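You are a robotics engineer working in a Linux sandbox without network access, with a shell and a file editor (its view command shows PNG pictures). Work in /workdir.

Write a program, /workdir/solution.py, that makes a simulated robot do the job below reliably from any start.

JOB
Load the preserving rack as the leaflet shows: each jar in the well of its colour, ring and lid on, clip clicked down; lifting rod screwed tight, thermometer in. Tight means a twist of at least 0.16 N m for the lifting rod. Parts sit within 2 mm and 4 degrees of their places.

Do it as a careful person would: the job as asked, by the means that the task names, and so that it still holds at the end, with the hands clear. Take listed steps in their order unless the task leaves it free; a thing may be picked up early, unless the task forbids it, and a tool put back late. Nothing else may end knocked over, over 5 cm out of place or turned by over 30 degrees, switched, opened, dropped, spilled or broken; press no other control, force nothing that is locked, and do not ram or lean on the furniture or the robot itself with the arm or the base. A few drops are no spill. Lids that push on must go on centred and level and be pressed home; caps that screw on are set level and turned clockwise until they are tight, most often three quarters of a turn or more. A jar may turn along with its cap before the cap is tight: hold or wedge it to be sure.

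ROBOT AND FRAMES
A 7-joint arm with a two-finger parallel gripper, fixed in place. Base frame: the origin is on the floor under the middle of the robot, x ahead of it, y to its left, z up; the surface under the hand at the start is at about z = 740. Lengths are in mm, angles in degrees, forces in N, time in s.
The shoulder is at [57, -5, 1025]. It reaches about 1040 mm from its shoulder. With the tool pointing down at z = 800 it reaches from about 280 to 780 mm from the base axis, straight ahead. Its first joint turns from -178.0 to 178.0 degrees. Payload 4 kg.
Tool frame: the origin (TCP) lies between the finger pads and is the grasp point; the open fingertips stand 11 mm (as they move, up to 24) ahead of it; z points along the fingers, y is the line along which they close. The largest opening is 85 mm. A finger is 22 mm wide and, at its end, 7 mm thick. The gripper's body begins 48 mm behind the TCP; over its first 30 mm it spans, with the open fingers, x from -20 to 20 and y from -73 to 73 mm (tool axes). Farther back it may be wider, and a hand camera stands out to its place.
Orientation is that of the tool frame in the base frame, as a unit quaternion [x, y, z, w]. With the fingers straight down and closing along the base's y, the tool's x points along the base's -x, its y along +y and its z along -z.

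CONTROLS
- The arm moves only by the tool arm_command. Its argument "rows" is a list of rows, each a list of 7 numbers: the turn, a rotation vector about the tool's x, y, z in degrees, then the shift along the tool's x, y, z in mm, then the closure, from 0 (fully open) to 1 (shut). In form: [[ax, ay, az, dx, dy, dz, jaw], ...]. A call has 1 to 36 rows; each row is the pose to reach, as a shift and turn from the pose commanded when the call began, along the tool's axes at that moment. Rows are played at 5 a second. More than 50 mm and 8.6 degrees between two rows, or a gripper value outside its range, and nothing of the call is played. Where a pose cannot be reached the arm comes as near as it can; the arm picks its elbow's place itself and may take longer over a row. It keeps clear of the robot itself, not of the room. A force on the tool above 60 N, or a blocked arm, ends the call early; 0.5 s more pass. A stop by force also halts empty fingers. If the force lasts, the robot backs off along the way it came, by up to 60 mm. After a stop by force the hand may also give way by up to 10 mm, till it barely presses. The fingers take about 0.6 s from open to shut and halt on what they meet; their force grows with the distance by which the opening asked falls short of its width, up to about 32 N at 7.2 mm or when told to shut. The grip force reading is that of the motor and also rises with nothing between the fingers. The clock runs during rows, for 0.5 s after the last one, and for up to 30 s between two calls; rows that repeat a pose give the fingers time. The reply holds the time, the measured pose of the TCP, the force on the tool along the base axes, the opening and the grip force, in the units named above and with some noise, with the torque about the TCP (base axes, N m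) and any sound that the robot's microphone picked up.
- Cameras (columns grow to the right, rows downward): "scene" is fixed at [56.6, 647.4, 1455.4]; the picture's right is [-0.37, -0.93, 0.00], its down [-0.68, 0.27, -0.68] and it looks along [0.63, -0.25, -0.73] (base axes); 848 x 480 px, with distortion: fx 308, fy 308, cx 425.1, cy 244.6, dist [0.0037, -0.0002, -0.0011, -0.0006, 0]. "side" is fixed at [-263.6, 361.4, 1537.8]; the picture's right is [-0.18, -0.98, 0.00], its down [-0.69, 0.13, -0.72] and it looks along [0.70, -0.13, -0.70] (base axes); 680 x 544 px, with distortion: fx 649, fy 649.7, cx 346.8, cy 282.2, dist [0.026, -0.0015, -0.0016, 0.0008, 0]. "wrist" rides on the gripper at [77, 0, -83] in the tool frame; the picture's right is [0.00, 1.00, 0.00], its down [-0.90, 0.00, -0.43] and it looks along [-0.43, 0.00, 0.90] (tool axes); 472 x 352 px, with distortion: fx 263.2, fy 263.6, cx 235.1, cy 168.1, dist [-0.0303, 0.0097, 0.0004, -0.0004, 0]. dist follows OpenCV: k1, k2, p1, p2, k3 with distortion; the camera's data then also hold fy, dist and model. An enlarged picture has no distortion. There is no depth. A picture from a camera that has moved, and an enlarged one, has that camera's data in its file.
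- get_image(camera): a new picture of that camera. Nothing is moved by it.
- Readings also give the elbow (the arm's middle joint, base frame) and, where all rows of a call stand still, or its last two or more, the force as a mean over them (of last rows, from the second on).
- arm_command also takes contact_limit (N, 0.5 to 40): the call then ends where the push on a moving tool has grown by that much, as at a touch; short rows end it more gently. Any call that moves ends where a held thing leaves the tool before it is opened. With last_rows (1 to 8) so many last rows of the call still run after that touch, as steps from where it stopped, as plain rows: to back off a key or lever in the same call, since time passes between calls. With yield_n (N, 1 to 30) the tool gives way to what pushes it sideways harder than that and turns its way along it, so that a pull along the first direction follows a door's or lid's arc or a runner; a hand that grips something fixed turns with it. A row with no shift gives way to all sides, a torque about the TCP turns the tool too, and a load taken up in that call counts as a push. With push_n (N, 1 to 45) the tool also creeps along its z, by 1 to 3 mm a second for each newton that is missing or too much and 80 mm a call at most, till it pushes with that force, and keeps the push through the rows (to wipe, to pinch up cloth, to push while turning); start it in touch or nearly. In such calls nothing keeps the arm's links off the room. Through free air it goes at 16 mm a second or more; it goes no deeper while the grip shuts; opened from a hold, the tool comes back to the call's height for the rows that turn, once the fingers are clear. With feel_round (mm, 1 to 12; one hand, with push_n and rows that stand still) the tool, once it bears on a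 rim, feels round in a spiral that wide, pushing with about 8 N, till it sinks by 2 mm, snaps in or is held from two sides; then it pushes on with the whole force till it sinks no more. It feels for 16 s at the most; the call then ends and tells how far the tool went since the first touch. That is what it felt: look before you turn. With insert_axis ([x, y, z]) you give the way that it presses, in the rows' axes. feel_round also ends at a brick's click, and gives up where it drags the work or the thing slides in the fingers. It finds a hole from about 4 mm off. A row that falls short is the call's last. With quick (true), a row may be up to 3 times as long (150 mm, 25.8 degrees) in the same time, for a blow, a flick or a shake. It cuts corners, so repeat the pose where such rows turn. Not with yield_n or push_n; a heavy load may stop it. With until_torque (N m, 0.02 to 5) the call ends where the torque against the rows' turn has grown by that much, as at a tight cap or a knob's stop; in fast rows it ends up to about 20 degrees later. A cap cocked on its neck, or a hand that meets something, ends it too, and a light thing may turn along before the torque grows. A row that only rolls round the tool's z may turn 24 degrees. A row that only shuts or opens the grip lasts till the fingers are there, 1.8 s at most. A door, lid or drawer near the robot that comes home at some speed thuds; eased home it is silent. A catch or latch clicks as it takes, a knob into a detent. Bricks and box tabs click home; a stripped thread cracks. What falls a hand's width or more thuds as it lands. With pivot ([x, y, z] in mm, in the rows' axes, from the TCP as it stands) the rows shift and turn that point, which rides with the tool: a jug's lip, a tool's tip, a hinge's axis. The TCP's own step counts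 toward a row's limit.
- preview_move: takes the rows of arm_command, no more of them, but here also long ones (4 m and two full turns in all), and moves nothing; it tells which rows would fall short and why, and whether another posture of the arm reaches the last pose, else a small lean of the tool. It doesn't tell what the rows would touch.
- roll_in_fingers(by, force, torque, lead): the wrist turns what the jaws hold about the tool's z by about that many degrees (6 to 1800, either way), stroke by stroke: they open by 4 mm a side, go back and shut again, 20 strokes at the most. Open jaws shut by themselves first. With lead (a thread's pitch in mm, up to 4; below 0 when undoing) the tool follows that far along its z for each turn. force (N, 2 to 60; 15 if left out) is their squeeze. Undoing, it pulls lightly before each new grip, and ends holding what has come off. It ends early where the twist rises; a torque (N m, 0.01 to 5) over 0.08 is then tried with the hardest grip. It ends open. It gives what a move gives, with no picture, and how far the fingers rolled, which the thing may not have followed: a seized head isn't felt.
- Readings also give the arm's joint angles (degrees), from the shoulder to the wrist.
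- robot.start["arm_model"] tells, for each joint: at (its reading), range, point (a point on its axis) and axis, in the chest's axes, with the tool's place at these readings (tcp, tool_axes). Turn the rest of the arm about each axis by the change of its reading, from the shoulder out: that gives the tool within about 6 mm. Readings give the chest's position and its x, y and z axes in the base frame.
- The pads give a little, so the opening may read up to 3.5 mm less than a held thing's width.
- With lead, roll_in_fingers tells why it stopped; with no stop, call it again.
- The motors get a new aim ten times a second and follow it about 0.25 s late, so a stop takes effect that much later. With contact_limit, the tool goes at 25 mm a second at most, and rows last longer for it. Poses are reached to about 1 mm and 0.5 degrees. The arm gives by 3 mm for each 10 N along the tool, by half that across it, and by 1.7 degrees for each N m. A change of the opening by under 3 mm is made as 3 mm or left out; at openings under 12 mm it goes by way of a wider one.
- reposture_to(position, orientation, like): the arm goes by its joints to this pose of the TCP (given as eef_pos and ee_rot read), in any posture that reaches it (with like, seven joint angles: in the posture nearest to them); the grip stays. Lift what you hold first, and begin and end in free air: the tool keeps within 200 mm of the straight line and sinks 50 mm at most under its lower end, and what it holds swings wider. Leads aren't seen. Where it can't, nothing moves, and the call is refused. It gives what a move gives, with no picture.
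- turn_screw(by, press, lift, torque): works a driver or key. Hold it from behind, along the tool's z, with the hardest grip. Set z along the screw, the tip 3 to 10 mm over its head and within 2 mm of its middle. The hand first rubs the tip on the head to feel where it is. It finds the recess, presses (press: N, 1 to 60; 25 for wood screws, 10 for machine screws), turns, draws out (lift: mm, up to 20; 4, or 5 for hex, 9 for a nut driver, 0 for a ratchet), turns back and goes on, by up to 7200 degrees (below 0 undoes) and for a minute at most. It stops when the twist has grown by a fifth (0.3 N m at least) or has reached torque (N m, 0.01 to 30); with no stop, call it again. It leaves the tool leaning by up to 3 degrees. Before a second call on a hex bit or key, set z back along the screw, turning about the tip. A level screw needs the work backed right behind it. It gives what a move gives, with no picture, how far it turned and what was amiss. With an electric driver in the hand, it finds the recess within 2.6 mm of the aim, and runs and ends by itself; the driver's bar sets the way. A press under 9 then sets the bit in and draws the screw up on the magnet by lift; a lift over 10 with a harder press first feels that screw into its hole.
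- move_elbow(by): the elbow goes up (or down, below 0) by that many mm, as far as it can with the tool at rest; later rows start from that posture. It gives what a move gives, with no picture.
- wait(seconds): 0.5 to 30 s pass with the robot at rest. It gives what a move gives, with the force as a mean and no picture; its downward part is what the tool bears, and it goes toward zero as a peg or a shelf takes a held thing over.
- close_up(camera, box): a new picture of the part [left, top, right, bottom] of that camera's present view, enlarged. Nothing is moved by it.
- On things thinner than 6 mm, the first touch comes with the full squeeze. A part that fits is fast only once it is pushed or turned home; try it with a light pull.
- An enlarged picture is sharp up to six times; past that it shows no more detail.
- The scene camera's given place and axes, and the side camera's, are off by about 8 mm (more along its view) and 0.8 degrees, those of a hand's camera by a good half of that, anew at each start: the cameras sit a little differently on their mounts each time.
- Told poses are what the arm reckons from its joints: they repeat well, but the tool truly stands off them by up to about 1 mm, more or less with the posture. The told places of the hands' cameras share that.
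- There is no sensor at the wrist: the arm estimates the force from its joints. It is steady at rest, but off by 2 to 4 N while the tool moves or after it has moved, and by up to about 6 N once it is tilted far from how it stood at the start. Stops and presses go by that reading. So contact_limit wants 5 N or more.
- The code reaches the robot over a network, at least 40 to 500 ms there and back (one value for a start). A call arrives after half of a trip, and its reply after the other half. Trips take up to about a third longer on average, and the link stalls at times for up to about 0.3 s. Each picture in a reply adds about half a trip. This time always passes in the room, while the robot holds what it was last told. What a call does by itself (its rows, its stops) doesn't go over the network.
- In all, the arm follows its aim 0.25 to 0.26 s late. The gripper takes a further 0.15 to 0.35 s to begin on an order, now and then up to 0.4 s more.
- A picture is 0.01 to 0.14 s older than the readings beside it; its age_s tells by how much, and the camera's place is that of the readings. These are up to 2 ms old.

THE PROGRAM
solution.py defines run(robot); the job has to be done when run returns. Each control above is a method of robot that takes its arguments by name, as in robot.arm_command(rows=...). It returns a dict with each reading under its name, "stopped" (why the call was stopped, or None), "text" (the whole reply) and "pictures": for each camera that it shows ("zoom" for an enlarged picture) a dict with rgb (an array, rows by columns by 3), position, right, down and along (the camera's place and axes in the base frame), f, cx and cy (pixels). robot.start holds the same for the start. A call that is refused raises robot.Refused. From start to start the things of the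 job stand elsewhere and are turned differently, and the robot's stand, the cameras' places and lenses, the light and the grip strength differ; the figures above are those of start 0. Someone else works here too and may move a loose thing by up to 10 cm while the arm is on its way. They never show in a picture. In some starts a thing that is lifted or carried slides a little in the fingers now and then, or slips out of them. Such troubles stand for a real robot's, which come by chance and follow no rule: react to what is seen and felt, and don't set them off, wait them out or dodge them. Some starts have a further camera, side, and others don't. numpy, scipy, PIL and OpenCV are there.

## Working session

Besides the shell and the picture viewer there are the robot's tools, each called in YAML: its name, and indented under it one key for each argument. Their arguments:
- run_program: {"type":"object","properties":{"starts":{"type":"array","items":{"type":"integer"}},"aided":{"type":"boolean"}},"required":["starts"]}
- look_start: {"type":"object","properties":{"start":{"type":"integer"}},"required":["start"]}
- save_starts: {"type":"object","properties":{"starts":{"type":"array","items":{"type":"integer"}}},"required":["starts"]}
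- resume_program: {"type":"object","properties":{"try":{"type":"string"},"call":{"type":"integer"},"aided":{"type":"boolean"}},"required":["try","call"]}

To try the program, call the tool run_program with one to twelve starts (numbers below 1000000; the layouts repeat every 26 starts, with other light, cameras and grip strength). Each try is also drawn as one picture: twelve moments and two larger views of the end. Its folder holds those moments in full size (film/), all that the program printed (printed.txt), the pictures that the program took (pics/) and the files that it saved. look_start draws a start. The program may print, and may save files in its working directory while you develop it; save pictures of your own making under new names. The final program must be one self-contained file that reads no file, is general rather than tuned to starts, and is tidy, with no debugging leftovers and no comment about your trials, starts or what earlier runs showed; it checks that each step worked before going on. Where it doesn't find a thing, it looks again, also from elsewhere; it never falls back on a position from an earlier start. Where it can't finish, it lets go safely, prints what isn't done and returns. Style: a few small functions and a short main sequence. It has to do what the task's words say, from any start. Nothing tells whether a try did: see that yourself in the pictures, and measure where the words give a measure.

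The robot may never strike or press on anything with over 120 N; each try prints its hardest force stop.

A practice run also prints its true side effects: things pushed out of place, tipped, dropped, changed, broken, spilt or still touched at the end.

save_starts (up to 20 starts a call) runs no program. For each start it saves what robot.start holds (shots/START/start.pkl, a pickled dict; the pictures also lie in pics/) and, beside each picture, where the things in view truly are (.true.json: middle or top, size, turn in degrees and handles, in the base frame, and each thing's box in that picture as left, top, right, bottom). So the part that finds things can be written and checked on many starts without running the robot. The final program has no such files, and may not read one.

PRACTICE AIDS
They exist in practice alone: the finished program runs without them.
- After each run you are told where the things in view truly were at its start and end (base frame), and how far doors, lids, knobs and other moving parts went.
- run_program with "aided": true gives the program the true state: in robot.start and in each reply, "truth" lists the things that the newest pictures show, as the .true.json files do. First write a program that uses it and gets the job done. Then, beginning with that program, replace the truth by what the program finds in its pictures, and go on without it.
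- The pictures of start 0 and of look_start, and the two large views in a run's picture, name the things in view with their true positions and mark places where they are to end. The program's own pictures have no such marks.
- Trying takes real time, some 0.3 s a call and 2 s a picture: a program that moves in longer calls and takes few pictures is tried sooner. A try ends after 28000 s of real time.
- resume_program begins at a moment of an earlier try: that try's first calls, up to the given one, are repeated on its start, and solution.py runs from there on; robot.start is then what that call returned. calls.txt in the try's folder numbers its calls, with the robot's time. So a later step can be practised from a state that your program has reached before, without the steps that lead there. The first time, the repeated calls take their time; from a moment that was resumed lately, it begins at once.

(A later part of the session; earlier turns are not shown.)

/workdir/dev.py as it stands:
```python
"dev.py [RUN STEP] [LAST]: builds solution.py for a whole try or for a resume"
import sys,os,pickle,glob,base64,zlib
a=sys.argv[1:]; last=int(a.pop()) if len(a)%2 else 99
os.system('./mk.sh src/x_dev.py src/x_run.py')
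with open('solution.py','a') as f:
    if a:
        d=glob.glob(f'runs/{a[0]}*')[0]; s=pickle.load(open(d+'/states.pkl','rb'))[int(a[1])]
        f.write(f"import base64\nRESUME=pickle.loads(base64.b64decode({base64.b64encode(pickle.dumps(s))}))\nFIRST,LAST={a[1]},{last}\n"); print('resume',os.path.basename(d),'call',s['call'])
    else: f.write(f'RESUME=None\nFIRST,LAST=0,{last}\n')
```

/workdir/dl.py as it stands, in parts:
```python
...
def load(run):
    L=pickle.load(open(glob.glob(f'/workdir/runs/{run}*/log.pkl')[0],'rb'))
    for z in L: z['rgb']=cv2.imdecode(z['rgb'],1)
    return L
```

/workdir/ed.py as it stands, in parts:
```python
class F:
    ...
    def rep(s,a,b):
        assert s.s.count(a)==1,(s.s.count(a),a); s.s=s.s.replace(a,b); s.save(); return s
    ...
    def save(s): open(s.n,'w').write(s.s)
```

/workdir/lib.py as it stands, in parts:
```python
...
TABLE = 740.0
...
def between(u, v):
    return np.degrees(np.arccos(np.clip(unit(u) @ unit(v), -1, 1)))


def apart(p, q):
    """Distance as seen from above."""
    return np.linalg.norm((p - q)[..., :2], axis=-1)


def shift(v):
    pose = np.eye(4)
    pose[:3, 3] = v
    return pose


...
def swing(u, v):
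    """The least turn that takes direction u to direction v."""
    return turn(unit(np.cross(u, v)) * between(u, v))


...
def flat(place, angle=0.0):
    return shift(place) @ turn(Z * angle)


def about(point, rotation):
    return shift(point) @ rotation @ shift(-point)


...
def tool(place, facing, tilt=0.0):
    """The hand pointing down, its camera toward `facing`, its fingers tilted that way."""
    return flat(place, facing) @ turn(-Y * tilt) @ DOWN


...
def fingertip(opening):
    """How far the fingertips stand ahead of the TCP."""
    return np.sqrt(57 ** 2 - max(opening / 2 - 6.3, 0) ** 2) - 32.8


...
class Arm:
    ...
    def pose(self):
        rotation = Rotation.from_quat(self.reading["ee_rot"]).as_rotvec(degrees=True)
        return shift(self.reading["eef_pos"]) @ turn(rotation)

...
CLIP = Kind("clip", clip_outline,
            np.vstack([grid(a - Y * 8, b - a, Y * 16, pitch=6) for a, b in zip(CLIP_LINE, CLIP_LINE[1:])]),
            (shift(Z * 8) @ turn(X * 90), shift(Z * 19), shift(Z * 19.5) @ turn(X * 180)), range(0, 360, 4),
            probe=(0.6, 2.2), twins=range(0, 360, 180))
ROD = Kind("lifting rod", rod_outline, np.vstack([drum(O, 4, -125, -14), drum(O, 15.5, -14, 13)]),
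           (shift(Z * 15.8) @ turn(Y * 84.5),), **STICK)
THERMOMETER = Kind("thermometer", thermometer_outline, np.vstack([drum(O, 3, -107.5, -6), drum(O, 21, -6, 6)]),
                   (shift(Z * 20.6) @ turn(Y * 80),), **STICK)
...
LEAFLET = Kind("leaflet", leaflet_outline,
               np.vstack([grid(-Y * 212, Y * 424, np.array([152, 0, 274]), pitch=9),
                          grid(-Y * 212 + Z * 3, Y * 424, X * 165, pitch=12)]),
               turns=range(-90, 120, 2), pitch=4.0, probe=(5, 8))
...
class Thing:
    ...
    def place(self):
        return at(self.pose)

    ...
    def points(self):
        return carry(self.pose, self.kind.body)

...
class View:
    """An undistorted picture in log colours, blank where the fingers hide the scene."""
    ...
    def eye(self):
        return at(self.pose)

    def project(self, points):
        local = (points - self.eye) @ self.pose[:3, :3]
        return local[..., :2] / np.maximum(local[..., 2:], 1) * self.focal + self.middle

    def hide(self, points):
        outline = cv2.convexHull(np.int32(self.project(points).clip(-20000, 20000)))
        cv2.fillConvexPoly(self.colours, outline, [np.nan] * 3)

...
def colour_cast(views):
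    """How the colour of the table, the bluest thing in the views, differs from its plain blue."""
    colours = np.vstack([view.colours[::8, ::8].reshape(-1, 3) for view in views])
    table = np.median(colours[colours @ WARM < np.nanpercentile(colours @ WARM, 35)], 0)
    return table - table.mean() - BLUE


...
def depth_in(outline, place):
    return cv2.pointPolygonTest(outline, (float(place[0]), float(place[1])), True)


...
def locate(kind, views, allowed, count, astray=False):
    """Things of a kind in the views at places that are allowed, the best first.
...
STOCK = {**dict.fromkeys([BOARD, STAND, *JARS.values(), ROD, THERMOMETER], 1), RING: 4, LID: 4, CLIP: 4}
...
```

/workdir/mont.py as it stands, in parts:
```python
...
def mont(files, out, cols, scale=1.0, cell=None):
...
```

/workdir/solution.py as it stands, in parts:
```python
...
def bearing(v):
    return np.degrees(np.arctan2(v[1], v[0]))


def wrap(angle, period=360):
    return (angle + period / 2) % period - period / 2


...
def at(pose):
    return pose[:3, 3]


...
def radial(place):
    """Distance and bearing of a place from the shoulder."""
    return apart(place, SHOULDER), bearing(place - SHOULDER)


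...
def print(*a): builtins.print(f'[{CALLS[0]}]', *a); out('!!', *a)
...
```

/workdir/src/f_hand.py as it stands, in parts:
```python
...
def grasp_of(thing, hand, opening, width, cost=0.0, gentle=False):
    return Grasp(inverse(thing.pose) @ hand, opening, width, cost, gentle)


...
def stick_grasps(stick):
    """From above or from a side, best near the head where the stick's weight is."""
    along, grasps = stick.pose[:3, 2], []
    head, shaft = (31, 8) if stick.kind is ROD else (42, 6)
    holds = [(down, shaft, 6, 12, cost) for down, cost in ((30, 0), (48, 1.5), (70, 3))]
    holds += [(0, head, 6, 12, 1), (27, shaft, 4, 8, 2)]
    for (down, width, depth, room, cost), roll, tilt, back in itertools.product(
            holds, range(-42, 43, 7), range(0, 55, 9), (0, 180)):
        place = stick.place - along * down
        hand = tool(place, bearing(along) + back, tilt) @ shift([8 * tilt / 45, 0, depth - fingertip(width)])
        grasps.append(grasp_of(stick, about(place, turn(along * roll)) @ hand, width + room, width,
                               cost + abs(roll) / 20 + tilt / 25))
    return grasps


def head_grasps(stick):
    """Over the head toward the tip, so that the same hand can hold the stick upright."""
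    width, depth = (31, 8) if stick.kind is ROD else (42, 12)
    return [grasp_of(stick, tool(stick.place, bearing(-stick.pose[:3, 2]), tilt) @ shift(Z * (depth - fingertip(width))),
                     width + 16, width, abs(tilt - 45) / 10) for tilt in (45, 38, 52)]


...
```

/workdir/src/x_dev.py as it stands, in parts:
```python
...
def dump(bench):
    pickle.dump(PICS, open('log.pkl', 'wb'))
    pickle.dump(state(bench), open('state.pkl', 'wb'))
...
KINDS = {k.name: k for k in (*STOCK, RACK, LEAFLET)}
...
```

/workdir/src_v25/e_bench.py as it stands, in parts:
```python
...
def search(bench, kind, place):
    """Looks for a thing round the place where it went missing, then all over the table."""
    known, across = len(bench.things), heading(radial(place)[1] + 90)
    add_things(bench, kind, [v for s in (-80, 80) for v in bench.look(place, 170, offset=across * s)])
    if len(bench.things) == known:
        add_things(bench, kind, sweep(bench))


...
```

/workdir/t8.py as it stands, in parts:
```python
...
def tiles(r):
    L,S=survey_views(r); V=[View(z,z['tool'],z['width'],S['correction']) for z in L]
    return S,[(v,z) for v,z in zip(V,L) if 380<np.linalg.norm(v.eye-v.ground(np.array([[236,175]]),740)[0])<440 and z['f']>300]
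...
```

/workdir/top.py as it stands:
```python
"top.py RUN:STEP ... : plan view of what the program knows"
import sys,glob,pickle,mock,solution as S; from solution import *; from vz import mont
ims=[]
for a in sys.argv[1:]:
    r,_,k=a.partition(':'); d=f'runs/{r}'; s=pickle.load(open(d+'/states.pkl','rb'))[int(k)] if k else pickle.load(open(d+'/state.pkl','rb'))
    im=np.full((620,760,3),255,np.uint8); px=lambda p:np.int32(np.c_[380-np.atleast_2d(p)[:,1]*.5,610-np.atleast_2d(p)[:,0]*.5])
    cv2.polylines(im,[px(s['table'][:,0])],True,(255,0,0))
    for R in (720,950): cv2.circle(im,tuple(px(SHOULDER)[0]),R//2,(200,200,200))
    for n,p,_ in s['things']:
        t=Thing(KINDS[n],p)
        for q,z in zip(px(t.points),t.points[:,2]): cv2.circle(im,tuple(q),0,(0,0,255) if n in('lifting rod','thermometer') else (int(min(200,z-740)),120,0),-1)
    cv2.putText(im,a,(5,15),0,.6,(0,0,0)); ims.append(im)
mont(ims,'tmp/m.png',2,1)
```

```bash
cd /workdir && cat mock.py t12.py; ls runs | tail -40; python - <<'E'
import pickle,glob,mock,solution as S
from solution import *
for d in sorted(glob.glob('runs/02[5-9]*')+glob.glob('runs/03*')):
    try: s=pickle.load(open(d+'/states.pkl','rb'))[0]
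    except Exception as e: continue
    o=[]
    for n,p,_ in s['things']:
        if n in('lifting rod','thermometer','stand'):
            r,a=radial(at(p)); o.append(f"{n[:3]} r{r:.0f} a{a:.0f} z{p[2,3]:.0f} dir{wrap(bearing(p[:3,2])-a):.0f}" if n!='stand' else f"sta r{r:.0f} a{a:.0f}")
    print(d[5:],*o,sep=' | ')
E
```

```text
import pickle,numpy as np,json,cv2
from scipy.spatial.transform import Rotation as Rot
class Mock:
    class Refused(Exception): pass
    def __init__(s,n,S):
        s.S=S; s.start=pickle.load(open(f'/workdir/shots/{n}/start.pkl','rb')); s.start['truth']=json.load(open(f'/workdir/shots/{n}/pics/000_side.true.json'))['things']
        s.T=S.shift(s.start['eef_pos'])@S.turn(Rot.from_quat(s.start['ee_rot']).as_rotvec(degrees=True)); s.w=85; s.n=0
    def rd(s):
        s.n+=1; q=s.S.wrist_angles(s.T) or (0,0,0,0)
        return {'eef_pos':list(s.T[:3,3]),'ee_rot':list(Rot.from_matrix(s.T[:3,:3]).as_quat()),'width':s.w,'stopped':None,'text':'','joint angles':[0,0,0,*np.round(q)],'force':[0,0,0]}
    def arm_command(s,rows,**k):
        assert 1<=len(rows)<=36; p=np.zeros(6)
        for r in rows:
            assert np.linalg.norm(r[3:6]-p[3:])<=50 and np.degrees((Rot.from_rotvec(p[:3],degrees=True).inv()*Rot.from_rotvec(r[:3],degrees=True)).magnitude())<=8.6,(r,p); p=np.array(r[:6])
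        s.T=s.T@s.S.shift(p[3:])@s.S.turn(p[:3]); s.w=85*(1-rows[-1][6]); return s.rd()
    def preview_move(s,rows): return {'text':''}
    def reposture_to(s,position,orientation,like): s.T=s.S.shift(position)@s.S.turn(Rot.from_quat(orientation).as_rotvec(degrees=True)); return s.rd()
    def close_up(s,camera,box):
        assert 0<=box[0]<box[2]<=472 and 0<=box[1]<box[3]<=352,box
        return {'pictures':{'zoom':{'rgb':np.zeros((351,472,3),np.uint8)}}}
"offline: the survey of a run, with the present code"
import sys; from t8 import *
for r in sys.argv[1:]:
    S,T=tiles(r); L=load(r); W=[View(z,z['tool'],z['width'],np.eye(4)) for z in L[:5]]; cast=colour_cast(W); T=[v for v,z in T]
    P={n:p for n,p,_ in S['things']}; leaf=Thing(LEAFLET,P['leaflet']); s=f'{r} cast {cast}'
    for v in T: v.hide(leaf.points); v.colours-=cast
    for k in STOCK:
        f=locate(k,T,lambda p:depth_in(S['table'],p)>0 and apart(p,at(P['rack']))>100,STOCK[k])
        s+=f' | {k.name[:5]} '+' '.join(f'{t.match*100:.0f}' for t in f[:STOCK[k]+1])
    print(s,flush=True)
020_start12
021_start12
022_start12
023_start12
024_start1
024_start2
024_start3
024_start4
024_start5
024_start6
025_start1
025_start2
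025_start3
025_start4
025_start5
025_start6
026_start4
027_start2
027_start6
027_start7
028_start7
029_start6
030_start0
030_start1
030_start10
030_start3
030_start4
030_start6
030_start8
030_start9
031_start11
031_start13
031_start14
031_start15
031_start16
031_start17
031_start18
031_start19
031_start20
031_start21Traceback (most recent call last):
  File "<stdin>", line 10, in <module>
TypeError: print() got an unexpected keyword argument 'sep'
```

```bash
cd /workdir && python - <<'E'
import pickle,glob,mock,solution as S,builtins
from solution import *
print=builtins.print
for d in sorted(glob.glob('runs/02[5-9]*')+glob.glob('runs/03*')):
    try: s=pickle.load(open(d+'/states.pkl','rb'))[0]
    except Exception as e: continue
    o=[]
    for n,p,_ in s['things']:
        if n in('lifting rod','thermometer','stand'):
            r,a=radial(at(p)); o.append(f"{n[:3]} r{r:.0f} a{a:.0f} z{p[2,3]:.0f} dir{wrap(bearing(p[:3,2])-a):.0f}" if n!='stand' else f"sta r{r:.0f} a{a:.0f}")
    rs=[radial(at(p))[0] for n,p,_ in s['things'] if n in('clip','lid')]
    print(d[5:],*o,f'max {max(rs):.0f}',sep=' | ')
E
cat t8.py; nproc
```

```text
025_start1 | sta r688 a-20 | lif r772 a-19 z755 dir49 | the r555 a-8 z762 dir138 | max 713
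025_start2 | sta r773 a14 | lif r582 a18 z757 dir-152 | the r745 a5 z762 dir60 | max 869
025_start3 | sta r870 a10 | lif r832 a0 z756 dir-159 | the r661 a7 z762 dir156 | max 798
025_start4 | sta r801 a11 | lif r809 a-3 z756 dir-115 | the r634 a15 z762 dir28 | max 964
025_start5 | sta r754 a15 | lif r627 a18 z756 dir84 | the r863 a3 z761 dir-94 | max 832
025_start6 | sta r852 a15 | lif r684 a-0 z756 dir-59 | the r903 a5 z763 dir-20 | max 947
027_start2 | sta r773 a14 | lif r582 a18 z756 dir-152 | the r745 a5 z762 dir60 | max 869
027_start6 | sta r853 a15 | lif r686 a-0 z755 dir-59 | the r903 a5 z764 dir-20 | max 948
027_start7 | sta r662 a-26 | lif r634 a-29 z765 dir1 | the r667 a-38 z761 dir-135 | max 782
030_start0 | sta r843 a13 | lif r608 a1 z756 dir-25 | the r973 a4 z763 dir-52 | max 806
030_start1 | sta r688 a-20 | lif r772 a-19 z756 dir49 | the r555 a-8 z762 dir138 | max 713
030_start10 | sta r663 a-26 | lif r619 a-22 z764 dir87 | the r555 a-20 z763 dir-166 | max 644
030_start3 | sta r870 a10 | lif r832 a0 z756 dir-159 | the r662 a7 z761 dir157 | max 798
030_start4 | sta r801 a11 | lif r809 a-3 z756 dir-115 | the r634 a15 z762 dir28 | max 964
030_start6 | sta r852 a15 | lif r684 a-0 z756 dir-59 | the r903 a5 z762 dir-20 | max 948
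030_start8 | sta r817 a16 | lif r563 a3 z755 dir135 | the r887 a7 z764 dir-22 | max 971
030_start9 | sta r712 a-33 | lif r562 a-31 z756 dir-171 | the r639 a-16 z761 dir71 | max 804
031_start11 | sta r773 a14 | lif r583 a11 z757 dir9 | the r924 a17 z763 dir-47 | max 805
031_start13 | sta r625 a-18 | lif r783 a-20 z752 dir69 | the r678 a-6 z760 dir10 | max 735
031_start14 | sta r793 a19 | lif r566 a25 z756 dir80 | the r833 a20 z769 dir-179 | max 872
031_start15 | sta r740 a19 | lif r839 a23 z758 dir20 | the r494 a27 z763 dir69 | max 692
031_start16 | sta r842 a13 | lif r789 a18 z756 dir-80 | the r835 a18 z770 dir141 | max 895
031_start17 | sta r771 a-39 | lif r894 a-38 z754 dir-100 | the r903 a-48 z762 dir-53 | max 732
031_start18 | sta r858 a8 | lif r894 a13 z756 dir61 | the r685 a-14 z761 dir-71 | max 823
031_start19 | sta r547 a-4 | lif r574 a-22 z757 dir-33 | the r348 a-26 z763 dir-166 | max 665
031_start20 | sta r805 a-42 | lif r525 a-55 z754 dir-134 | the r731 a-50 z761 dir137 | max 827
031_start21 | sta r625 a-18 | lif r460 a-31 z756 dir111 | the r347 a-9 z763 dir175 | max 805
"offline: the survey views of each jar, with the hue inside"
import sys,json; from t7 import *
def truth(n): 
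    T={}
    for c in ('side','scene'):
        for f in glob.glob(f'shots/{n%26}/pics/000_{c}.true.json'):
            for t in json.load(open(f))['things']: T[(t['name'],tuple(np.round(np.array(t['centre'])/20)))]=t
    return list(T.values())
def tiles(r):
    L,S=survey_views(r); V=[View(z,z['tool'],z['width'],S['correction']) for z in L]
    return S,[(v,z) for v,z in zip(V,L) if 380<np.linalg.norm(v.eye-v.ground(np.array([[236,175]]),740)[0])<440 and z['f']>300]
if __name__=='__main__':
  ims=[]
  for r in sys.argv[1:]:
    S,T=tiles(r); n=int(r.split('start')[1])
    for c in WELLS:
        t=[t for t in truth(n) if t['name'].startswith(c)][0]; p=np.array(t['centre'])*[1,1,0]+Z*TABLE
        vs=[(v,z) for v,z in T if seeing([v],p+Z*30)]
        vs.sort(key=lambda vz:np.linalg.norm(vz[0].project(p+Z*30)-[236,176]))
        for v,z in (vs*2)[:2]:
            u=v.project(p+Z*30); im=cv2.getRectSubPix(np.ascontiguousarray(z['rgb'][:,:,::-1]),(110,110),tuple(map(float,u)))
            im=cv2.resize(im,None,fx=1.4,fy=1.4); m=fit(JARS[c],shift(p),[v],3)
            cv2.putText(im,f'{m.match:.2f} {np.linalg.norm(hue(m)):.2f}',(2,12),0,.45,(255,255,255),1); ims.append(im)
  mont(ims,'tmp/m.png',8,1)
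2
```

```bash
cd /workdir && cat t15.py sh.py | head -60; grep -n "lifting rod\|thermometer" runs/031_start21/log.txt | head -30
```

```text
"t15.py RUN x y [from_call] : survey views that show a place"
import sys; from vz import *; from dl import *; import lib
ims=[]
for spec in sys.argv[1:]:
  r,x,y,c,n=spec.split(','); L=load(r); p=np.array([float(x),float(y),750]); k=0
  for z in L:
    if z['call']>int(c) and k<int(n):
        v=View(z,z['tool'],z['width'],z['correction'])
        u=v.project(p)
        if seeing([v],p) and 40<u[0]<430 and 40<u[1]<310:
            s=110*v.focal/np.linalg.norm(v.eye-p)
            im=cv2.getRectSubPix(np.ascontiguousarray(z['rgb'][:,:,::-1]),(int(2*s),int(2*s)),tuple(map(float,u)))
            im=cv2.resize(im,(380,380),interpolation=cv2.INTER_CUBIC); k+=1
            for nm,p0,p1,m in z['fits'][:1]:
                K={k.name:k for k in STOCK}[nm]
                for q in v.project(placed_edges(K.outline,p0,v.eye)[0]): cv2.circle(im,tuple(np.int32((q-u)*190/s+190)),1,(0,255,255),-1)
            cv2.putText(im,f"{r} {z['call']} {z['name']}",(4,16),0,.5,(0,255,255),1); ims.append(im)
mont(ims,'tmp/m.png',4,1)
"sh.py RUN first last [cols] [S]: pictures with fits (yellow before, magenta after)"
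import sys; from vz import *; from dl import *; import lib
L=load(sys.argv[1]); K={k.name:k for k in (*STOCK,RACK,LEAFLET)}
idx=[int(i) for i in sys.argv[2].split(',')] if ',' in sys.argv[2] else list(range(len(L)))[slice(*[int(x) if x else None for x in sys.argv[2].split(':')])]
ims=[]
for i in idx:
    z=L[i]; v=View(z,z['tool'],z['width'],z['correction'])
    im=draw(z,v,[Thing(K[n],p1,1) for n,p0,p1,m in z['fits'][:1]] if len(sys.argv)<6 else [],S=float(sys.argv[4]) if len(sys.argv)>4 else 1)
    cv2.putText(im,f"{i%len(L)} {z['name']} "+' '.join(f'{m:.2f}' for *_,m in z['fits']),(4,16),0,.55,(0,255,255),2); ims.append(im)
mont(ims,'tmp/m.png',int(sys.argv[3]) if len(sys.argv)>3 else 3,1)
11:[119]   lifting rod [ 454.8 -236.9  756.3] yaw 80.3 tilt 84.6 m 0.92 v5 
12:[119]   thermometer [402.3 -55.6 762.8] yaw 165.9 tilt 78.5 m 0.90 v2 TRUE [451.0, -68.0, 752.0]
36:[205]   found lifting rod True 455,-237:0.95
37:[205]   found thermometer True 402,-56:0.85
243:[669] approach lifting rod polar [456. -30. 767. -42. -15. -70.] open 47 cost 0.0 t 740
244:[672]   look_again #127 lifting rod m 0.89 d [ 0.8  0.5 -0. ] [-0.   0.   0.1] [ 454.3 -236.2  756.1] yaw 80.3 tilt 84.7 
245:[672]   look_again #127 lifting rod m 0.89 d [-0.4 -0.2 -0.2] [ 0.   0.  -0.1] [ 454.4 -236.6  755.9] yaw 80.2 tilt 84.7 
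249:[684]   regauge #128 lifting rod m 0.60 d [-0.   0.1 -0. ] [-0.2  0.3  0.2] [ 476.  -240.2  877. ] yaw 44.9 tilt 0.4 
256:[704] STEP 17 seat_thermometer
257:[704] approach thermometer polar [376. -10. 775.   0.   0.  -4.] open 18 cost 0.0 t 872
258:[707]   look_again #130 thermometer m 0.63 d [-0.5  0.2  0. ] [-0.   0.   0.2] [402.5 -56.1 762.8] yaw 166.1 tilt 78.8 TRUE [451.0, -68.0, 752.0] yaw -104.0 tilt 80 z [721.0, 783.0]
259:[707]   look_again #130 thermometer m 0.86 d [ 0.4 -0.1 -0.7] [ 0.   0.4 -0.1] [402.1 -55.9 762. ] yaw 166.0 tilt 79.2 
263:[719] approach thermometer polar [530. -34. 768. -45.   1. -91.] open 58 cost 0.0 t 882
264:[722]   look_again #131 thermometer m 0.88 d [-0.1  2.   0. ] [-0.  -0.   1.1] [ 494.7 -300.3  760.6] yaw 56.4 tilt 80.0 TRUE [467.0, -343.0, 752.0] yaw 148.0 tilt 80 z [718.0, 786.0]
268:[734]   regauge #132 thermometer m 0.97 d [-0.   0.1 -0. ] [-0.3 -0.2  0.2] [ 475.4 -240.   859. ] yaw 59.9 tilt 0.7 TRUE [475.0, -240.0, 808.0] yaw 147.0 tilt 1 z [751.0, 865.0]
```

```bash
cd /workdir && python sh.py 031_start21 127,130,131 3 1.2 x
```

```text
(no output)
```

View /workdir/tmp/m.png

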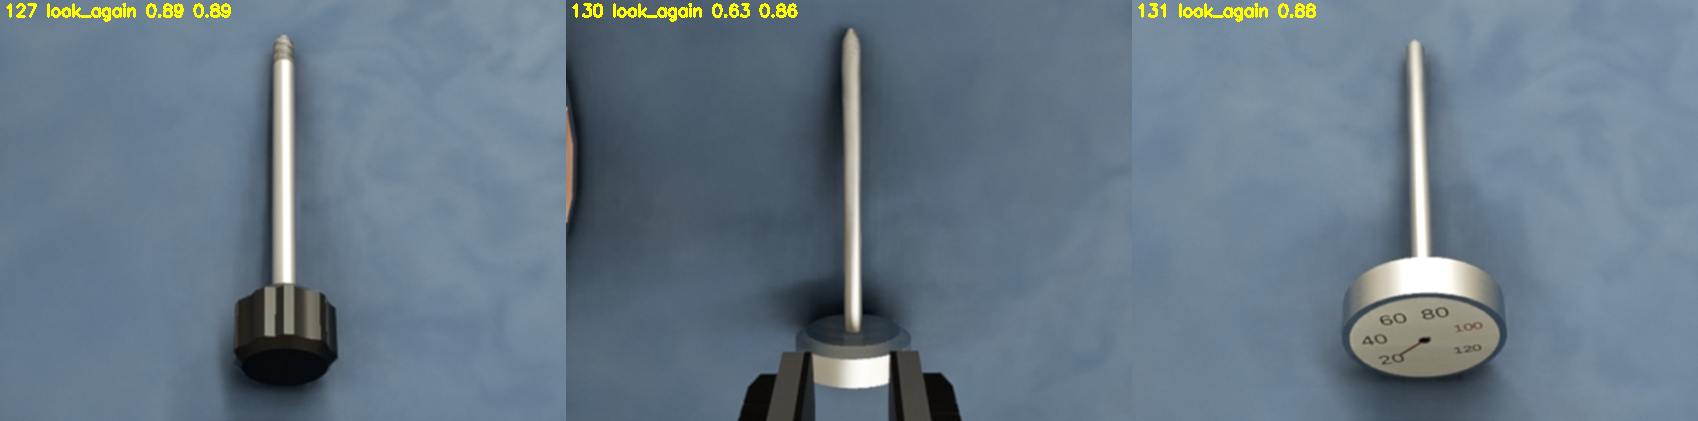

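```bash
cd /workdir && grep -n "look_again.*lifting rod" runs/03*/log.txt | cut -c1-150 | awk -F'#' '{split($2,a," "); print $1, a[1]}' | sed 's/runs.//; s/.log.txt.*look_again//' | uniq | tr '\n' ';'
```

```text
030_start0  106;030_start0  171;030_start1  102;030_start1  103;030_start1  104;030_start1  133;030_start1  161;030_start1  240;030_start1  294;030_start1  346;030_start10  136;030_start10  137;030_start10  168;030_start3  97;030_start4  156;030_start4  157;030_start6  81;030_start6  142;030_start6  166;030_start6  189;030_start6  213;030_start6  258;030_start6  280;030_start8  98;030_start8  150;030_start8  245;030_start9  107;031_start13  152;031_start13  153;031_start14  217;031_start14  218;031_start14  242;031_start15  121;031_start15  122;031_start15  123;031_start17  100;031_start18  118;031_start18  144;031_start18  168;031_start18  193;031_start18  220;031_start18  221;031_start18  222;031_start18  246;031_start19  150;031_start19  151;031_start20  98;031_start21  127;
```

```bash
cd /workdir && cat > t17.py <<'E'
"t17.py RUN:i ... : crops round the first fitted thing's origin"
import sys; from vz import *; from dl import *; import lib
ims=[]
for a in sys.argv[1:]:
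    r,i=a.split(':'); z=pickle.load(open(f'runs/{r}/log.pkl','rb'))[int(i)]; z['rgb']=cv2.imdecode(z['rgb'],1)
    v=View(z,z['tool'],z['width'],z['correction']); p=at(z['fits'][0][2]); u=v.project(p); s=35*v.focal/np.linalg.norm(v.eye-p)
    im=cv2.getRectSubPix(np.ascontiguousarray(z['rgb'][:,:,::-1]),(int(2*s),int(2*s)),tuple(map(float,u)))
    im=cv2.resize(im,(300,300),interpolation=cv2.INTER_CUBIC); im=np.uint8(255*(im/255)**.6)
    cv2.putText(im,f"{a[4:]} {between(v.eye-p,z['fits'][0][2][:3,2]):.0f}",(4,16),0,.5,(0,255,255),1); ims.append(im)
mont(ims,'tmp/m.png',5,1)
E
python t17.py 030_start1:102 030_start10:136 030_start4:156 031_start13:152 031_start14:217 031_start15:121 031_start15:122 031_start18:118 031_start18:220 031_start19:150
```

```text
(no output)
```

View /workdir/tmp/m.png

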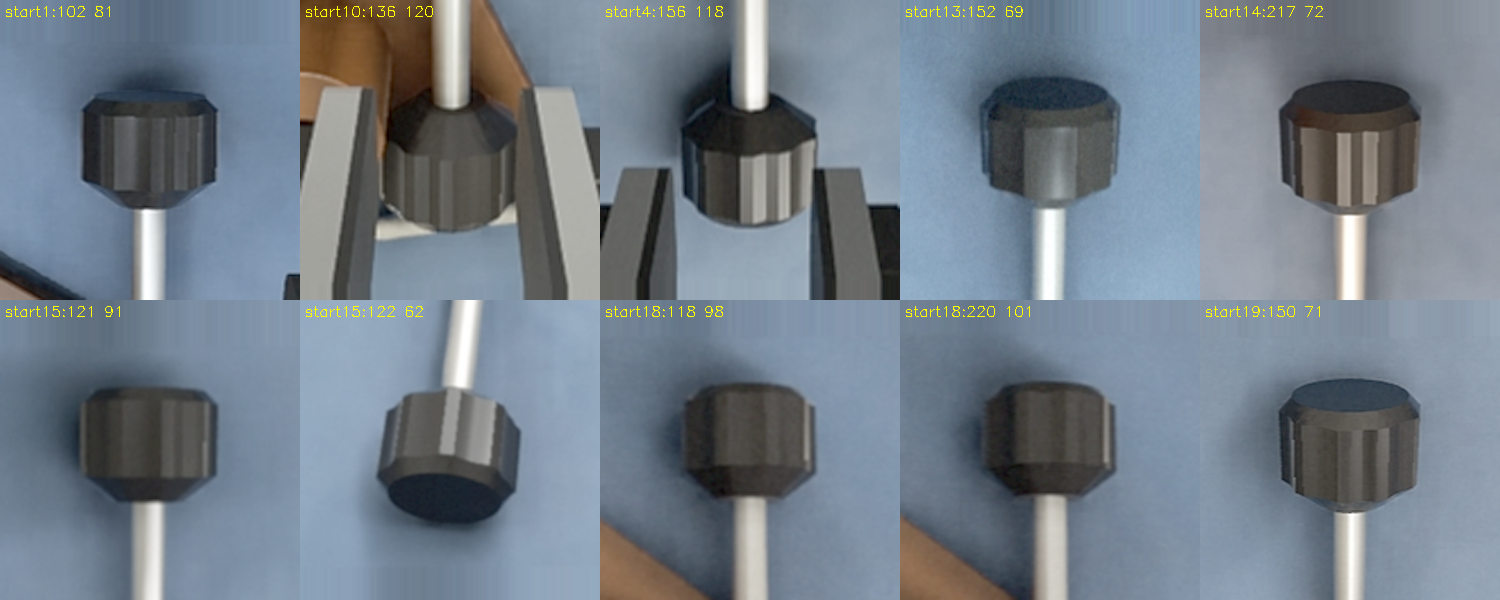

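```bash
cd /workdir && cat ed.py && python - <<'E'
from ed import F
f=F('f_hand.py')
f.rep('''def head_grasps(stick):''','''def face_grasps(stick):
    """Between the two faces of the head, short of the shaft."""
    along, width = stick.pose[:3, 2], 25 if stick.kind is ROD else 12
    askew = about(stick.place, swing(along * [1, 1, 0], along))
    return [grasp_of(stick, askew @ tool(stick.place, bearing(along) + side, tilt) @ shift(-Z * (6.5 + fingertip(width))),
                     width + 14, width, 2.5 + tilt / 25) for side in (90, -90) for tilt in (0, 20, 35, 45, 52, 58)]


def head_grasps(stick):''')
f.rep('''    along, grasps = stick.pose[:3, 2], []
    head, shaft = (31, 8) if stick.kind is ROD else (42, 6)
    holds = [(down, shaft, 6, 12, cost) for down, cost in ((30, 0), (48, 1.5), (70, 3))]
    holds += [(0, head, 6, 12, 1), (27, shaft, 4, 8, 2)]''','''    along, grasps = stick.pose[:3, 2], face_grasps(stick)
    head, shaft = (31, 8) if stick.kind is ROD else (42, 6)
    holds = [(down, shaft, 6, 12, cost) for down, cost in ((30, 0), (48, 1.5), (70, 3))]
    holds += [(0, head, 6, 12, 1), (27, shaft, 4, 8, 3)]''')
E
python dev.py; cat > t18.py <<'E'
"random stick places, dry"
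import sys,glob,pickle,t4,builtins,solution as S; from solution import *
print=builtins.print
D=[d for d in sorted(glob.glob('runs/03*')) if 16 in pickle.load(open(d+'/states.pkl','rb'))]
def layout(seed):
    g=np.random.default_rng(seed); d=D[seed%len(D)]; s=pickle.load(open(d+'/states.pkl','rb'))[16]
    T=[t for t in s['things'] if t[0] not in('lifting rod','thermometer')]; st=[at(p) for n,p,_ in T if n=='stand'][0]
    for k in (ROD,THERMOMETER):
        obs=cKDTree(np.vstack([Thing(KINDS[n],p).points for n,p,_ in T])[:,:2])
        while 1:
            p=st*[1,1,0]+Z*TABLE+np.r_[g.uniform(-200,200,2),0]; t=Thing(k,flat(p,g.uniform(0,360))@k.rests[0]); mid=t.points.mean(0)
            if 780<radial(p)[0]<985 and obs.query(t.points[:,:2])[0].min()>5 and min(depth_in(s['table'],q) for q in t.points[::5])>20: break
        T.append((k.name,t.pose,False))
    return dict(s,things=T),d
if __name__=='__main__':
  D=[d for d in D if radial([at(p) for n,p,_ in pickle.load(open(d+'/states.pkl','rb'))[16]['things'] if n=='stand'][0])[0]>700]
  for seed in (map(int,sys.argv[1].split(',')) if ',' in sys.argv[1] else range(*map(int,sys.argv[1].split(':')))):
    s,d=layout(seed); print(seed,*[f"{n[:3]} r{radial(at(p))[0]:.0f} dir{wrap(bearing(p[:3,2])-radial(at(p))[1]):.0f}" for n,p,_ in s['things'][-2:]],end=' ',flush=True)
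    import os; os.makedirs(f'runs/x{seed}',exist_ok=True); pickle.dump({16:s},open(f'runs/x{seed}/states.pkl','wb'))
    t4.dry(s,12,'-v' in sys.argv,16)
E
(timeout 560 python t18.py 0:25 > tmp/a.txt 2>&1 &  timeout 560 python t18.py 25:50 > tmp/b.txt 2>&1; wait); cat tmp/a.txt tmp/b.txt
```

```text
class F:
    def __init__(s,n): s.n='/workdir/src/'+n.split('/')[-1]; s.s=open(s.n).read()
    def rep(s,a,b):
        assert s.s.count(a)==1,(s.s.count(a),a); s.s=s.s.replace(a,b); s.save(); return s
    def cut(s,a,b,new):
        i=s.s.index(a); j=s.s.index(b,i+1) if b else len(s.s); s.s=s.s[:i]+new+s.s[j:]; s.save(); return s
    def save(s): open(s.n,'w').write(s.s)
0 lif r882 dir9 the r908 dir178 12 ok 59
1 lif r838 dir145 the r782 dir-18 12 ok 58
2 lif r905 dir-136 the r864 dir38 12 ok 71
3 lif r859 dir152 the r961 dir133 12 ok 59
4 lif r891 dir146 the r831 dir-30 12 ok 70
5 lif r799 dir63 the r860 dir107 12 ok 70
6 lif r834 dir-165 the r842 dir-128 12 ok 70
7 lif r915 dir166 the r799 dir-171 12 ok 46
8 lif r834 dir138 the r830 dir-173 12 ok 46
9 lif r964 dir-109 the r966 dir22 12 ok 71
10 lif r784 dir-176 the r881 dir150 12 ok 59
11 lif r892 dir43 the r971 dir169 12 ok 59
12 lif r925 dir-37 the r967 dir-115 12 FAILS at 17 seat_thermometer no thermometer can be taken
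13 lif r977 dir-86 the r833 dir-29 12 ok 70
14 lif r970 dir-117 the r977 dir150 12 FAILS at 16 seat_rod no lifting rod can be taken
15 lif r931 dir102 the r888 dir154 12 ok 59
16 lif r883 dir-74 the r854 dir81 12 ok 70
17 lif r896 dir-167 the r844 dir97 12 ok 58
18 lif r866 dir-147 the r843 dir55 12 ok 59
19 lif r852 dir146 the r948 dir-92 12 ok 59
20 lif r782 dir172 the r945 dir158 12 ok 59
21 lif r866 dir-69 the r897 dir36 12 ok 71
22 lif r954 dir28 the r886 dir-177 12 ok 59
23 lif r784 dir-100 the r797 dir138 12 ok 58
24 lif r936 dir-92 the r945 dir133 12 ok 71
25 lif r834 dir29 the r931 dir34 12 ok 71
26 lif r791 dir16 the r845 dir-167 12 ok 58
27 lif r819 dir78 the r884 dir94 12 ok 70
28 lif r982 dir-109 the r885 dir-78 12 ok 70
29 lif r823 dir-131 the r973 dir-68 12 FAILS at 17 seat_thermometer no way to bring the thermometer to its place
30 lif r833 dir-166 the r864 dir-85 12 ok 58
31 lif r931 dir152 the r962 dir-156 12 ok 58
32 lif r801 dir176 the r901 dir-135 12 ok 58
33 lif r947 dir60 the r833 dir12 12 FAILS at 16 seat_rod no lifting rod can be taken
34 lif r848 dir136 the r806 dir-8 12 ok 70
35 lif r965 dir1 the r983 dir-5 12 ok 71
36 lif r969 dir54 the r878 dir164 12 ok 59
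37 lif r880 dir152 the r980 dir63 12 ok 58
38 lif r828 dir-174 the r796 dir69 12 ok 58
39 lif r894 dir-147 the r874 dir-60 12 ok 58
40 lif r854 dir-43 the r796 dir33 12 ok 70
41 lif r943 dir-23 the r963 dir97 12 ok 70
42 lif r964 dir-57 the r929 dir-6 12 FAILS at 16 seat_rod no lifting rod can be taken
43 lif r977 dir55 the r890 dir116 12 ok 71
44 lif r944 dir125 the r834 dir61 12 FAILS at 16 seat_rod no lifting rod can be taken
45 lif r909 dir22 the r968 dir-106 12 ok 70
46 lif r949 dir99 the r896 dir9 12 ok 71
47 lif r974 dir148 the r791 dir158 12 ok 70
48 lif r909 dir-67 the r894 dir-2 12 ok 70
49 lif r852 dir94 the r914 dir-15 12 ok 70
```

```bash
cd /workdir && python top.py x12:16 x14:16 x33:16 x42:16 x44:16 x29:16 && python -c "
from PIL import Image; i=Image.open('tmp/m.png'); i.resize((i.width*2//3,i.height*2//3),Image.LANCZOS).save('tmp/m.png')"
```

```text
(no output)
```

View /workdir/tmp/m.png

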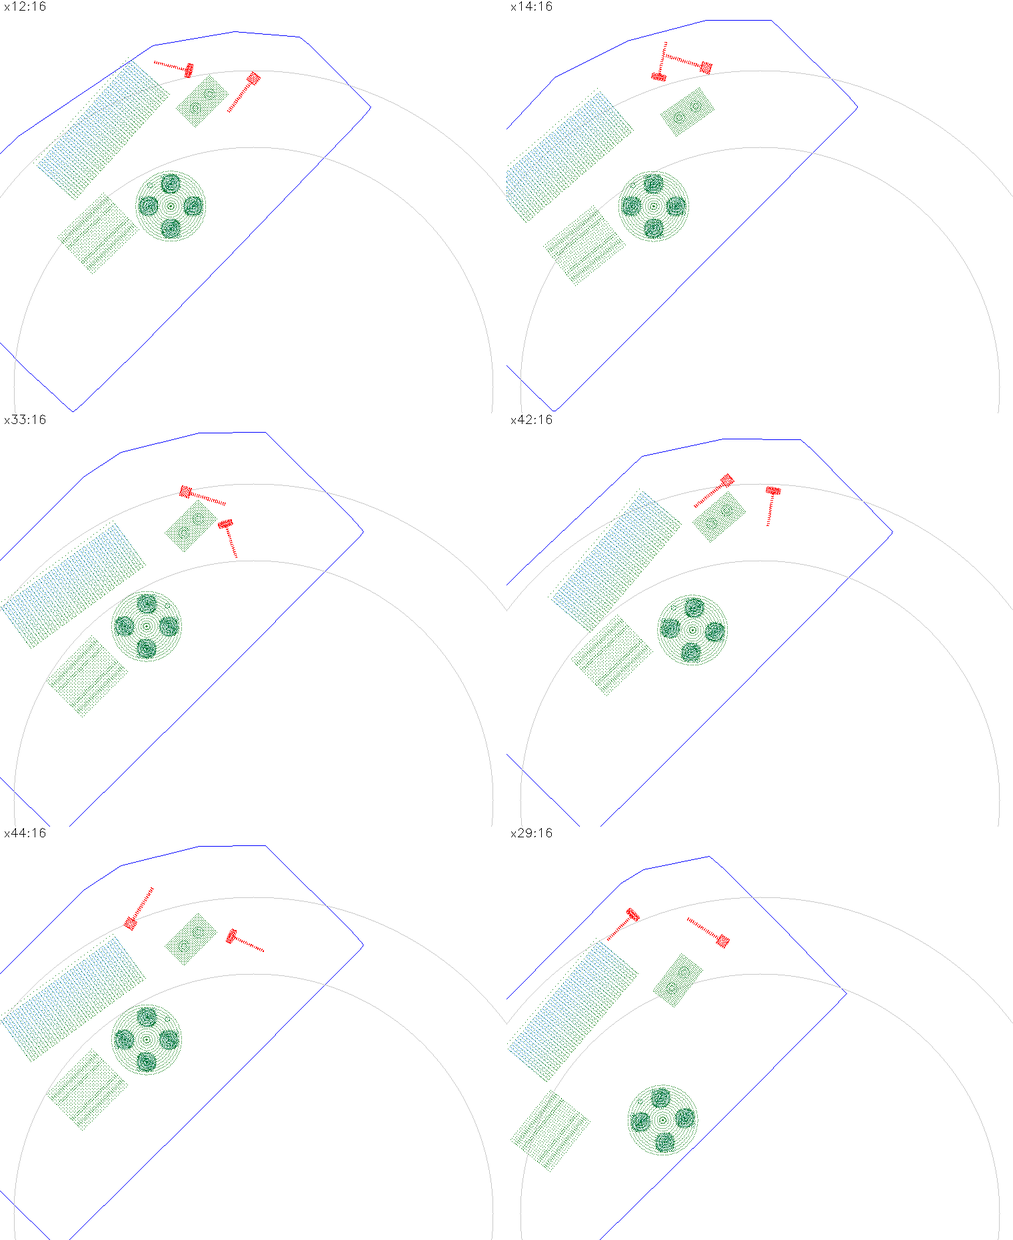

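```bash
cd /workdir && rm -rf runs/x* && cat t7.py | head -20; cat dl.py; cat mk.sh; cat > t12.py <<'E'
"offline: the survey of a run, with the present code"
import sys; from t8 import *
for r in sys.argv[1:]:
    S,T=tiles(r); L=load(r); W=[View(z,z['tool'],z['width'],np.eye(4)) for z in L[:5]]; cast=colour_cast(W); T=[v for v,z in T]
    P={n:p for n,p,_ in S['things']}; leaf=Thing(LEAFLET,P['leaflet']); s=f'{r}'
    for v in T: v.hide(leaf.points); v.colours-=cast
    for k in (ROD,THERMOMETER,CLIP):
        f=locate(k,T,lambda p:depth_in(S['table'],p)>0 and apart(p,at(P['rack']))>100,STOCK[k],k is not CLIP)
        s+=f' | {k.name[:5]} '+' '.join(f'{t.match*100:.0f}'+(f'(t{between(t.pose[:3,2],Z):.0f}'+(f' z{t.place[2]:.0f}' if k is not CLIP else '')+')') for t in f[:STOCK[k]+1])
    print(s,flush=True)
E
./mk.sh; (timeout 570 python t12.py 031_start11 031_start13 031_start14 031_start15 031_start16 031_start17 031_start18 > tmp/a.txt 2>&1 &  timeout 570 python t12.py 031_start19 031_start20 031_start21 030_start10 030_start0 030_start3 030_start8 > tmp/b.txt 2>&1; wait); cat tmp/a.txt tmp/b.txt
```

```text
"offline: matches of the true and the best false things in a run's survey"
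import sys,re; from vz import *; from dl import *; import lib
def survey_views(r):
    L=load(r); S=pickle.load(open(glob.glob(f'runs/{r}*/states.pkl')[0],'rb'))[0]
    L=[z for z in L if z['call']<=S['call']]; wide=[i for i,z in enumerate(L) if z['f']<330 and z['tool'][2,3]>0 and z['name']=='look']
    return L,S
if __name__=='__main__':
  kinds=[k for k in STOCK if any(a in k.name for a in sys.argv[1].split(','))]
  for r in sys.argv[2:]:
    L,S=survey_views(r); V=[View(z,z['tool'],z['width'],S['correction']) for z in L]
    T=[v for v,z in zip(V,L) if 380<np.linalg.norm(v.eye-v.ground(np.array([[236,175]]),740)[0])<440 and z['f']>300]
    P={n:p for n,p,_ in S['things']}; leaf=Thing(LEAFLET,P['leaflet'])
    for v in T: v.hide(leaf.points)
    s=f'{r} {len(T)}'
    for k in kinds:
        f=locate(k,T,lambda p:depth_in(S['table'],p)>0 and apart(p,at(P['rack']))>100,STOCK[k])
        s+=f' | {k.name[:6]} '+' '.join(f'{t.match:.2f}' for t in f[:STOCK[k]+1])+(f' h{np.linalg.norm(hue(f[0])):.2f}' if f and 'jar' in k.name else '')
    print(s)
import pickle,cv2,glob,numpy as np
def load(run):
    L=pickle.load(open(glob.glob(f'/workdir/runs/{run}*/log.pkl')[0],'rb'))
    for z in L: z['rgb']=cv2.imdecode(z['rgb'],1)
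    return L
#!/bin/bash
cd /workdir; cat src/[a-h]_*.py > lib.py; cat lib.py "$@" > solution.py
031_start11 | lifti 89(t84 z756) 59(t84 z756) | therm 84(t80 z761) 40(t80 z761) | clip 100(t90) 100(t90) 99(t90) 98(t90) 58(t180)
031_start13 | lifti 79(t84 z756) 41(t82 z754) | therm 67(t80 z761) 28(t80 z761) | clip 92(t90) 88(t90) 88(t90) 80(t90) 58(t180)
031_start14 | lifti 89(t84 z756) 30(t84 z756) | therm 55(t77 z769) 33(t84 z758) | clip 100(t90) 99(t90) 95(t90) 92(t90) 48(t180)
031_start15 | lifti 77(t88 z758) 36(t84 z756) | therm 87(t80 z761) 46(t86 z761) | clip 100(t90) 99(t90) 96(t90) 94(t90) 57(t180)
031_start16 | lifti 80(t84 z756) 29(t77 z769) | therm 68(t75 z770) 39(t80 z761) | clip 96(t90) 96(t90) 95(t90) 93(t90) 57(t180)
031_start17 | lifti 96(t84 z756) 61(t84 z756) | therm 87(t80 z761) 47(t80 z761) | clip 99(t90) 97(t90) 85(t90) 83(t90) 21(t0)
031_start18 | lifti 80(t84 z756) 48(t84 z756) | therm 88(t80 z761) 30(t80 z761) | clip 100(t90) 100(t90) 99(t90) 99(t90) 51(t180)
031_start19 | lifti 97(t84 z756) 39(t96 z743) | therm 84(t80 z761) 34(t80 z761) | clip 99(t90) 98(t90) 96(t90) 94(t90) 50(t180)
031_start20 | lifti 95(t84 z756) 46(t84 z756) | therm 83(t80 z761) 37(t80 z761) | clip 98(t90) 98(t90) 95(t90) 91(t90) 45(t90)
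031_start21 | lifti 93(t84 z756) 40(t84 z756) | therm 85(t79 z763) 31(t80 z761) | clip 100(t90) 100(t90) 99(t90) 98(t90) 63(t180)
030_start10 | lifti 60(t81 z764) 45(t80 z759) | therm 84(t80 z761) 48(t82 z763) | clip 99(t90) 98(t90) 95(t90) 92(t90) 37(t180)
030_start0 | lifti 79(t89 z756) 62(t84 z756) | therm 83(t80 z761) 42(t80 z761) | clip 99(t90) 97(t90) 96(t90) 95(t90) 61(t180)
030_start3 | lifti 89(t84 z756) 31(t84 z756) | therm 89(t80 z761) 39(t80 z761) | clip 99(t90) 99(t90) 98(t90) 92(t0) 59(t180)
030_start8 | lifti 92(t84 z756) 47(t84 z756) | therm 82(t78 z764) 48(t80 z761) | clip 98(t90) 90(t90) 90(t90) 90(t90) 32(t180)
```

```bash
cd /workdir && python - <<'E'
import re,glob,collections,numpy as np
M=collections.defaultdict(list); A=collections.defaultdict(list)
for f in glob.glob('runs/03*/log.txt'):
    for l in open(f):
        m=re.match(r'\[\d+\]\s+([a-z ]+?) \[.*\] yaw .* m ([\d.]+) v',l)
        if m and 'look' not in l and '#' not in l: M[m[1].split()[-1]].append(float(m[2]))
        m=re.search(r'look_again #\d+ ([a-z ]+) m ([\d.]+)',l)
        if m: A[m[1].split()[-1]].append(float(m[2]))
for k,v in M.items(): print('survey',k,len(v),np.sort(v)[:8])
for k,v in A.items(): print('again',k,len(v),np.sort(v)[:16])
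E
cat slides.py; python slides.py 030 031 2>&1 | tail -40
```

```text
survey rack 18 [0.76 0.78 0.79 0.79 0.79 0.79 0.79 0.79]
survey leaflet 18 [0.52 0.53 0.56 0.6  0.62 0.62 0.66 0.67]
survey board 18 [0.82 0.87 0.96 0.96 0.96 0.96 0.96 0.96]
survey stand 18 [0.75 0.83 0.86 0.86 0.86 0.88 0.96 0.96]
survey jar 72 [0.54 0.55 0.56 0.56 0.57 0.59 0.59 0.6 ]
survey rod 18 [0.65 0.8  0.82 0.84 0.84 0.84 0.86 0.9 ]
survey thermometer 18 [0.59 0.66 0.73 0.81 0.85 0.85 0.86 0.86]
survey ring 72 [0.67 0.68 0.68 0.71 0.72 0.72 0.75 0.75]
survey lid 72 [0.7  0.78 0.81 0.84 0.84 0.85 0.85 0.85]
survey clip 72 [0.8  0.83 0.84 0.84 0.85 0.86 0.87 0.88]
again jar 155 [0.   0.   0.01 0.42 0.42 0.42 0.5  0.51 0.52 0.52 0.53 0.54 0.54 0.54
 0.54 0.54]
again ring 342 [0.67 0.67 0.69 0.7  0.7  0.71 0.71 0.72 0.73 0.73 0.73 0.73 0.74 0.74
 0.74 0.74]
again lid 208 [0.49 0.59 0.59 0.6  0.62 0.63 0.63 0.68 0.68 0.68 0.69 0.69 0.7  0.7
 0.71 0.72]
again clip 261 [0.57 0.64 0.67 0.68 0.68 0.7  0.7  0.71 0.72 0.72 0.72 0.73 0.73 0.73
 0.73 0.73]
again rod 75 [0.   0.   0.   0.   0.   0.   0.   0.   0.   0.   0.   0.   0.17 0.51
 0.59 0.69]
again thermometer 53 [0.   0.16 0.23 0.23 0.25 0.25 0.63 0.66 0.73 0.74 0.76 0.77 0.78 0.78
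 0.79 0.81]
import re,glob,sys,collections
N=collections.Counter()
for f in sorted(sum([glob.glob(f'runs/{r}*/log.txt') for r in sys.argv[1:]],[])):
    a=w=None
    for l in open(f):
        if 'approach' in l: a=l.split('approach ')[1].split(' polar')[0].split()[-1]+' '+l.split('open ')[1][:2]; w=None
        elif ' width ' in l: w=float(l.split()[-1]); N[a]+=1; w0=w
        elif 'TOUCH' in l: w=float(l.split(' w ')[1].split()[0])
        elif ' lower ' in l:
            e=[float(x) for x in re.findall(r'-?\d+\.\d*',l.split('err')[1])]
            if (abs(e[2])>1.7 or abs(w-w0)>1.4) and not (a=='rod 47' and '030' in f): print(f[5:16],l.split()[0],a,'high',e[2],'w',w0,w)
        elif 'regauge' in l and ' ring ' in l:
            e=[float(x) for x in re.findall(r'-?\d+\.\d*',l.split(' d ')[1])][:6]
            if max(map(abs,e[:3]))>1.5: print(f[5:16],l.split()[0],a,e)
print(N)
030_start4/ [808] thermometer 18 high 1.8 w 6.0 6.0
030_start6/ [190] ring 19 [-0.1, 0.2, -2.0, -0.0, 2.5, 0.4]
030_start6/ [228] clip 76 high 3.6 w 61.2 60.9
030_start6/ [339] ring 19 [0.2, 0.3, -1.6, 0.0, 1.3, 0.7]
030_start6/ [359] lid 70 high -2.4 w 54.1 54.1
030_start8/ [193] ring 19 [-0.1, 0.3, -2.1, -0.1, 1.1, 0.6]
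030_start8/ [310] ring 19 [0.8, 0.2, -1.7, 0.0, 2.0, 0.3]
030_start8/ [418] clip 76 high 1.9 w 60.7 60.7
030_start8/ [719] thermometer 54 high 2.3 w 42.2 42.2
030_start9/ [386] lid 70 high 1.9 w 54.0 54.0
030_start9/ [530] clip 41 high 6.0 w 29.1 28.8
030_start9/ [561] clip 32 high 3.4 w 16.0 16.0
031_start11 [806] clip 70 high 11.8 w 57.0 0.0
031_start13 [298] ring 19 [0.4, 0.1, -2.0, -0.0, 1.2, 0.2]
031_start13 [445] ring 19 [0.5, 0.2, -1.8, -0.0, 0.8, 0.3]
031_start13 [735] rod 20 high 2.4 w 8.0 8.0
031_start13 [750] rod 47 high 1.9 w 31.9 31.9
031_start13 [785] thermometer 18 high 4.3 w 6.1 5.7
031_start14 [189] ring 19 [0.2, -0.4, -2.0, 0.1, 1.0, -0.9]
031_start14 [424] clip 32 high 5.3 w 16.0 16.0
031_start14 [430] clip 32 high 4.3 w 16.0 16.0
031_start14 [544] ring 19 [-0.5, -0.4, -1.7, 0.1, 1.9, -0.9]
031_start14 [648] ring 19 [0.5, 0.4, -1.6, -0.1, 1.9, 0.9]
031_start14 [679] ring 19 [0.5, -0.1, -1.9, 0.1, 1.9, -0.3]
031_start14 [718] lid 70 high 4.7 w 54.0 52.8
031_start14 [724] lid 70 high 4.4 w 54.0 52.8
031_start14 [919] clip 76 high 4.8 w 60.8 60.4
031_start14 [1097] rod 47 high 2.2 w 31.6 31.6
031_start15 [373] ring 19 [1.9, 0.2, -1.1, -0.1, 2.7, 0.5]
031_start15 [434] ring 19 [1.8, -0.5, -1.8, 0.1, 0.8, -1.0]
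031_start18 [388] ring 19 [0.6, -0.1, -1.6, -0.0, 3.0, -0.3]
031_start18 [496] clip 76 high 2.3 w 60.9 60.9
031_start19 [201] ring 19 [-0.1, 0.1, -1.8, -0.1, 1.6, 0.3]
031_start19 [422] clip 76 high 3.2 w 61.2 60.9
031_start19 [704] clip 76 high 1.9 w 60.9 60.9
031_start19 [755] rod 47 high 2.1 w 31.3 31.3
031_start20 [321] ring 19 [0.1, 0.0, -2.0, -0.0, 2.4, 0.1]
031_start21 [422] ring 19 [0.9, 0.2, -1.7, -0.0, 0.8, 0.3]
031_start21 [452] ring 19 [0.4, 0.0, -1.7, 0.0, 0.3, 0.1]
Counter({'clip 76': 94, 'jar 74': 72, 'clip 32': 70, 'lid 70': 69, 'ring 19': 68, 'rod 47': 15, 'thermometer 54': 13, 'rod 20': 8, 'thermometer 18': 7, 'thermometer 58': 7, 'clip 41': 3, 'clip 68': 3, 'clip 70': 3, 'rod 43': 1, 'clip 78': 1})
```

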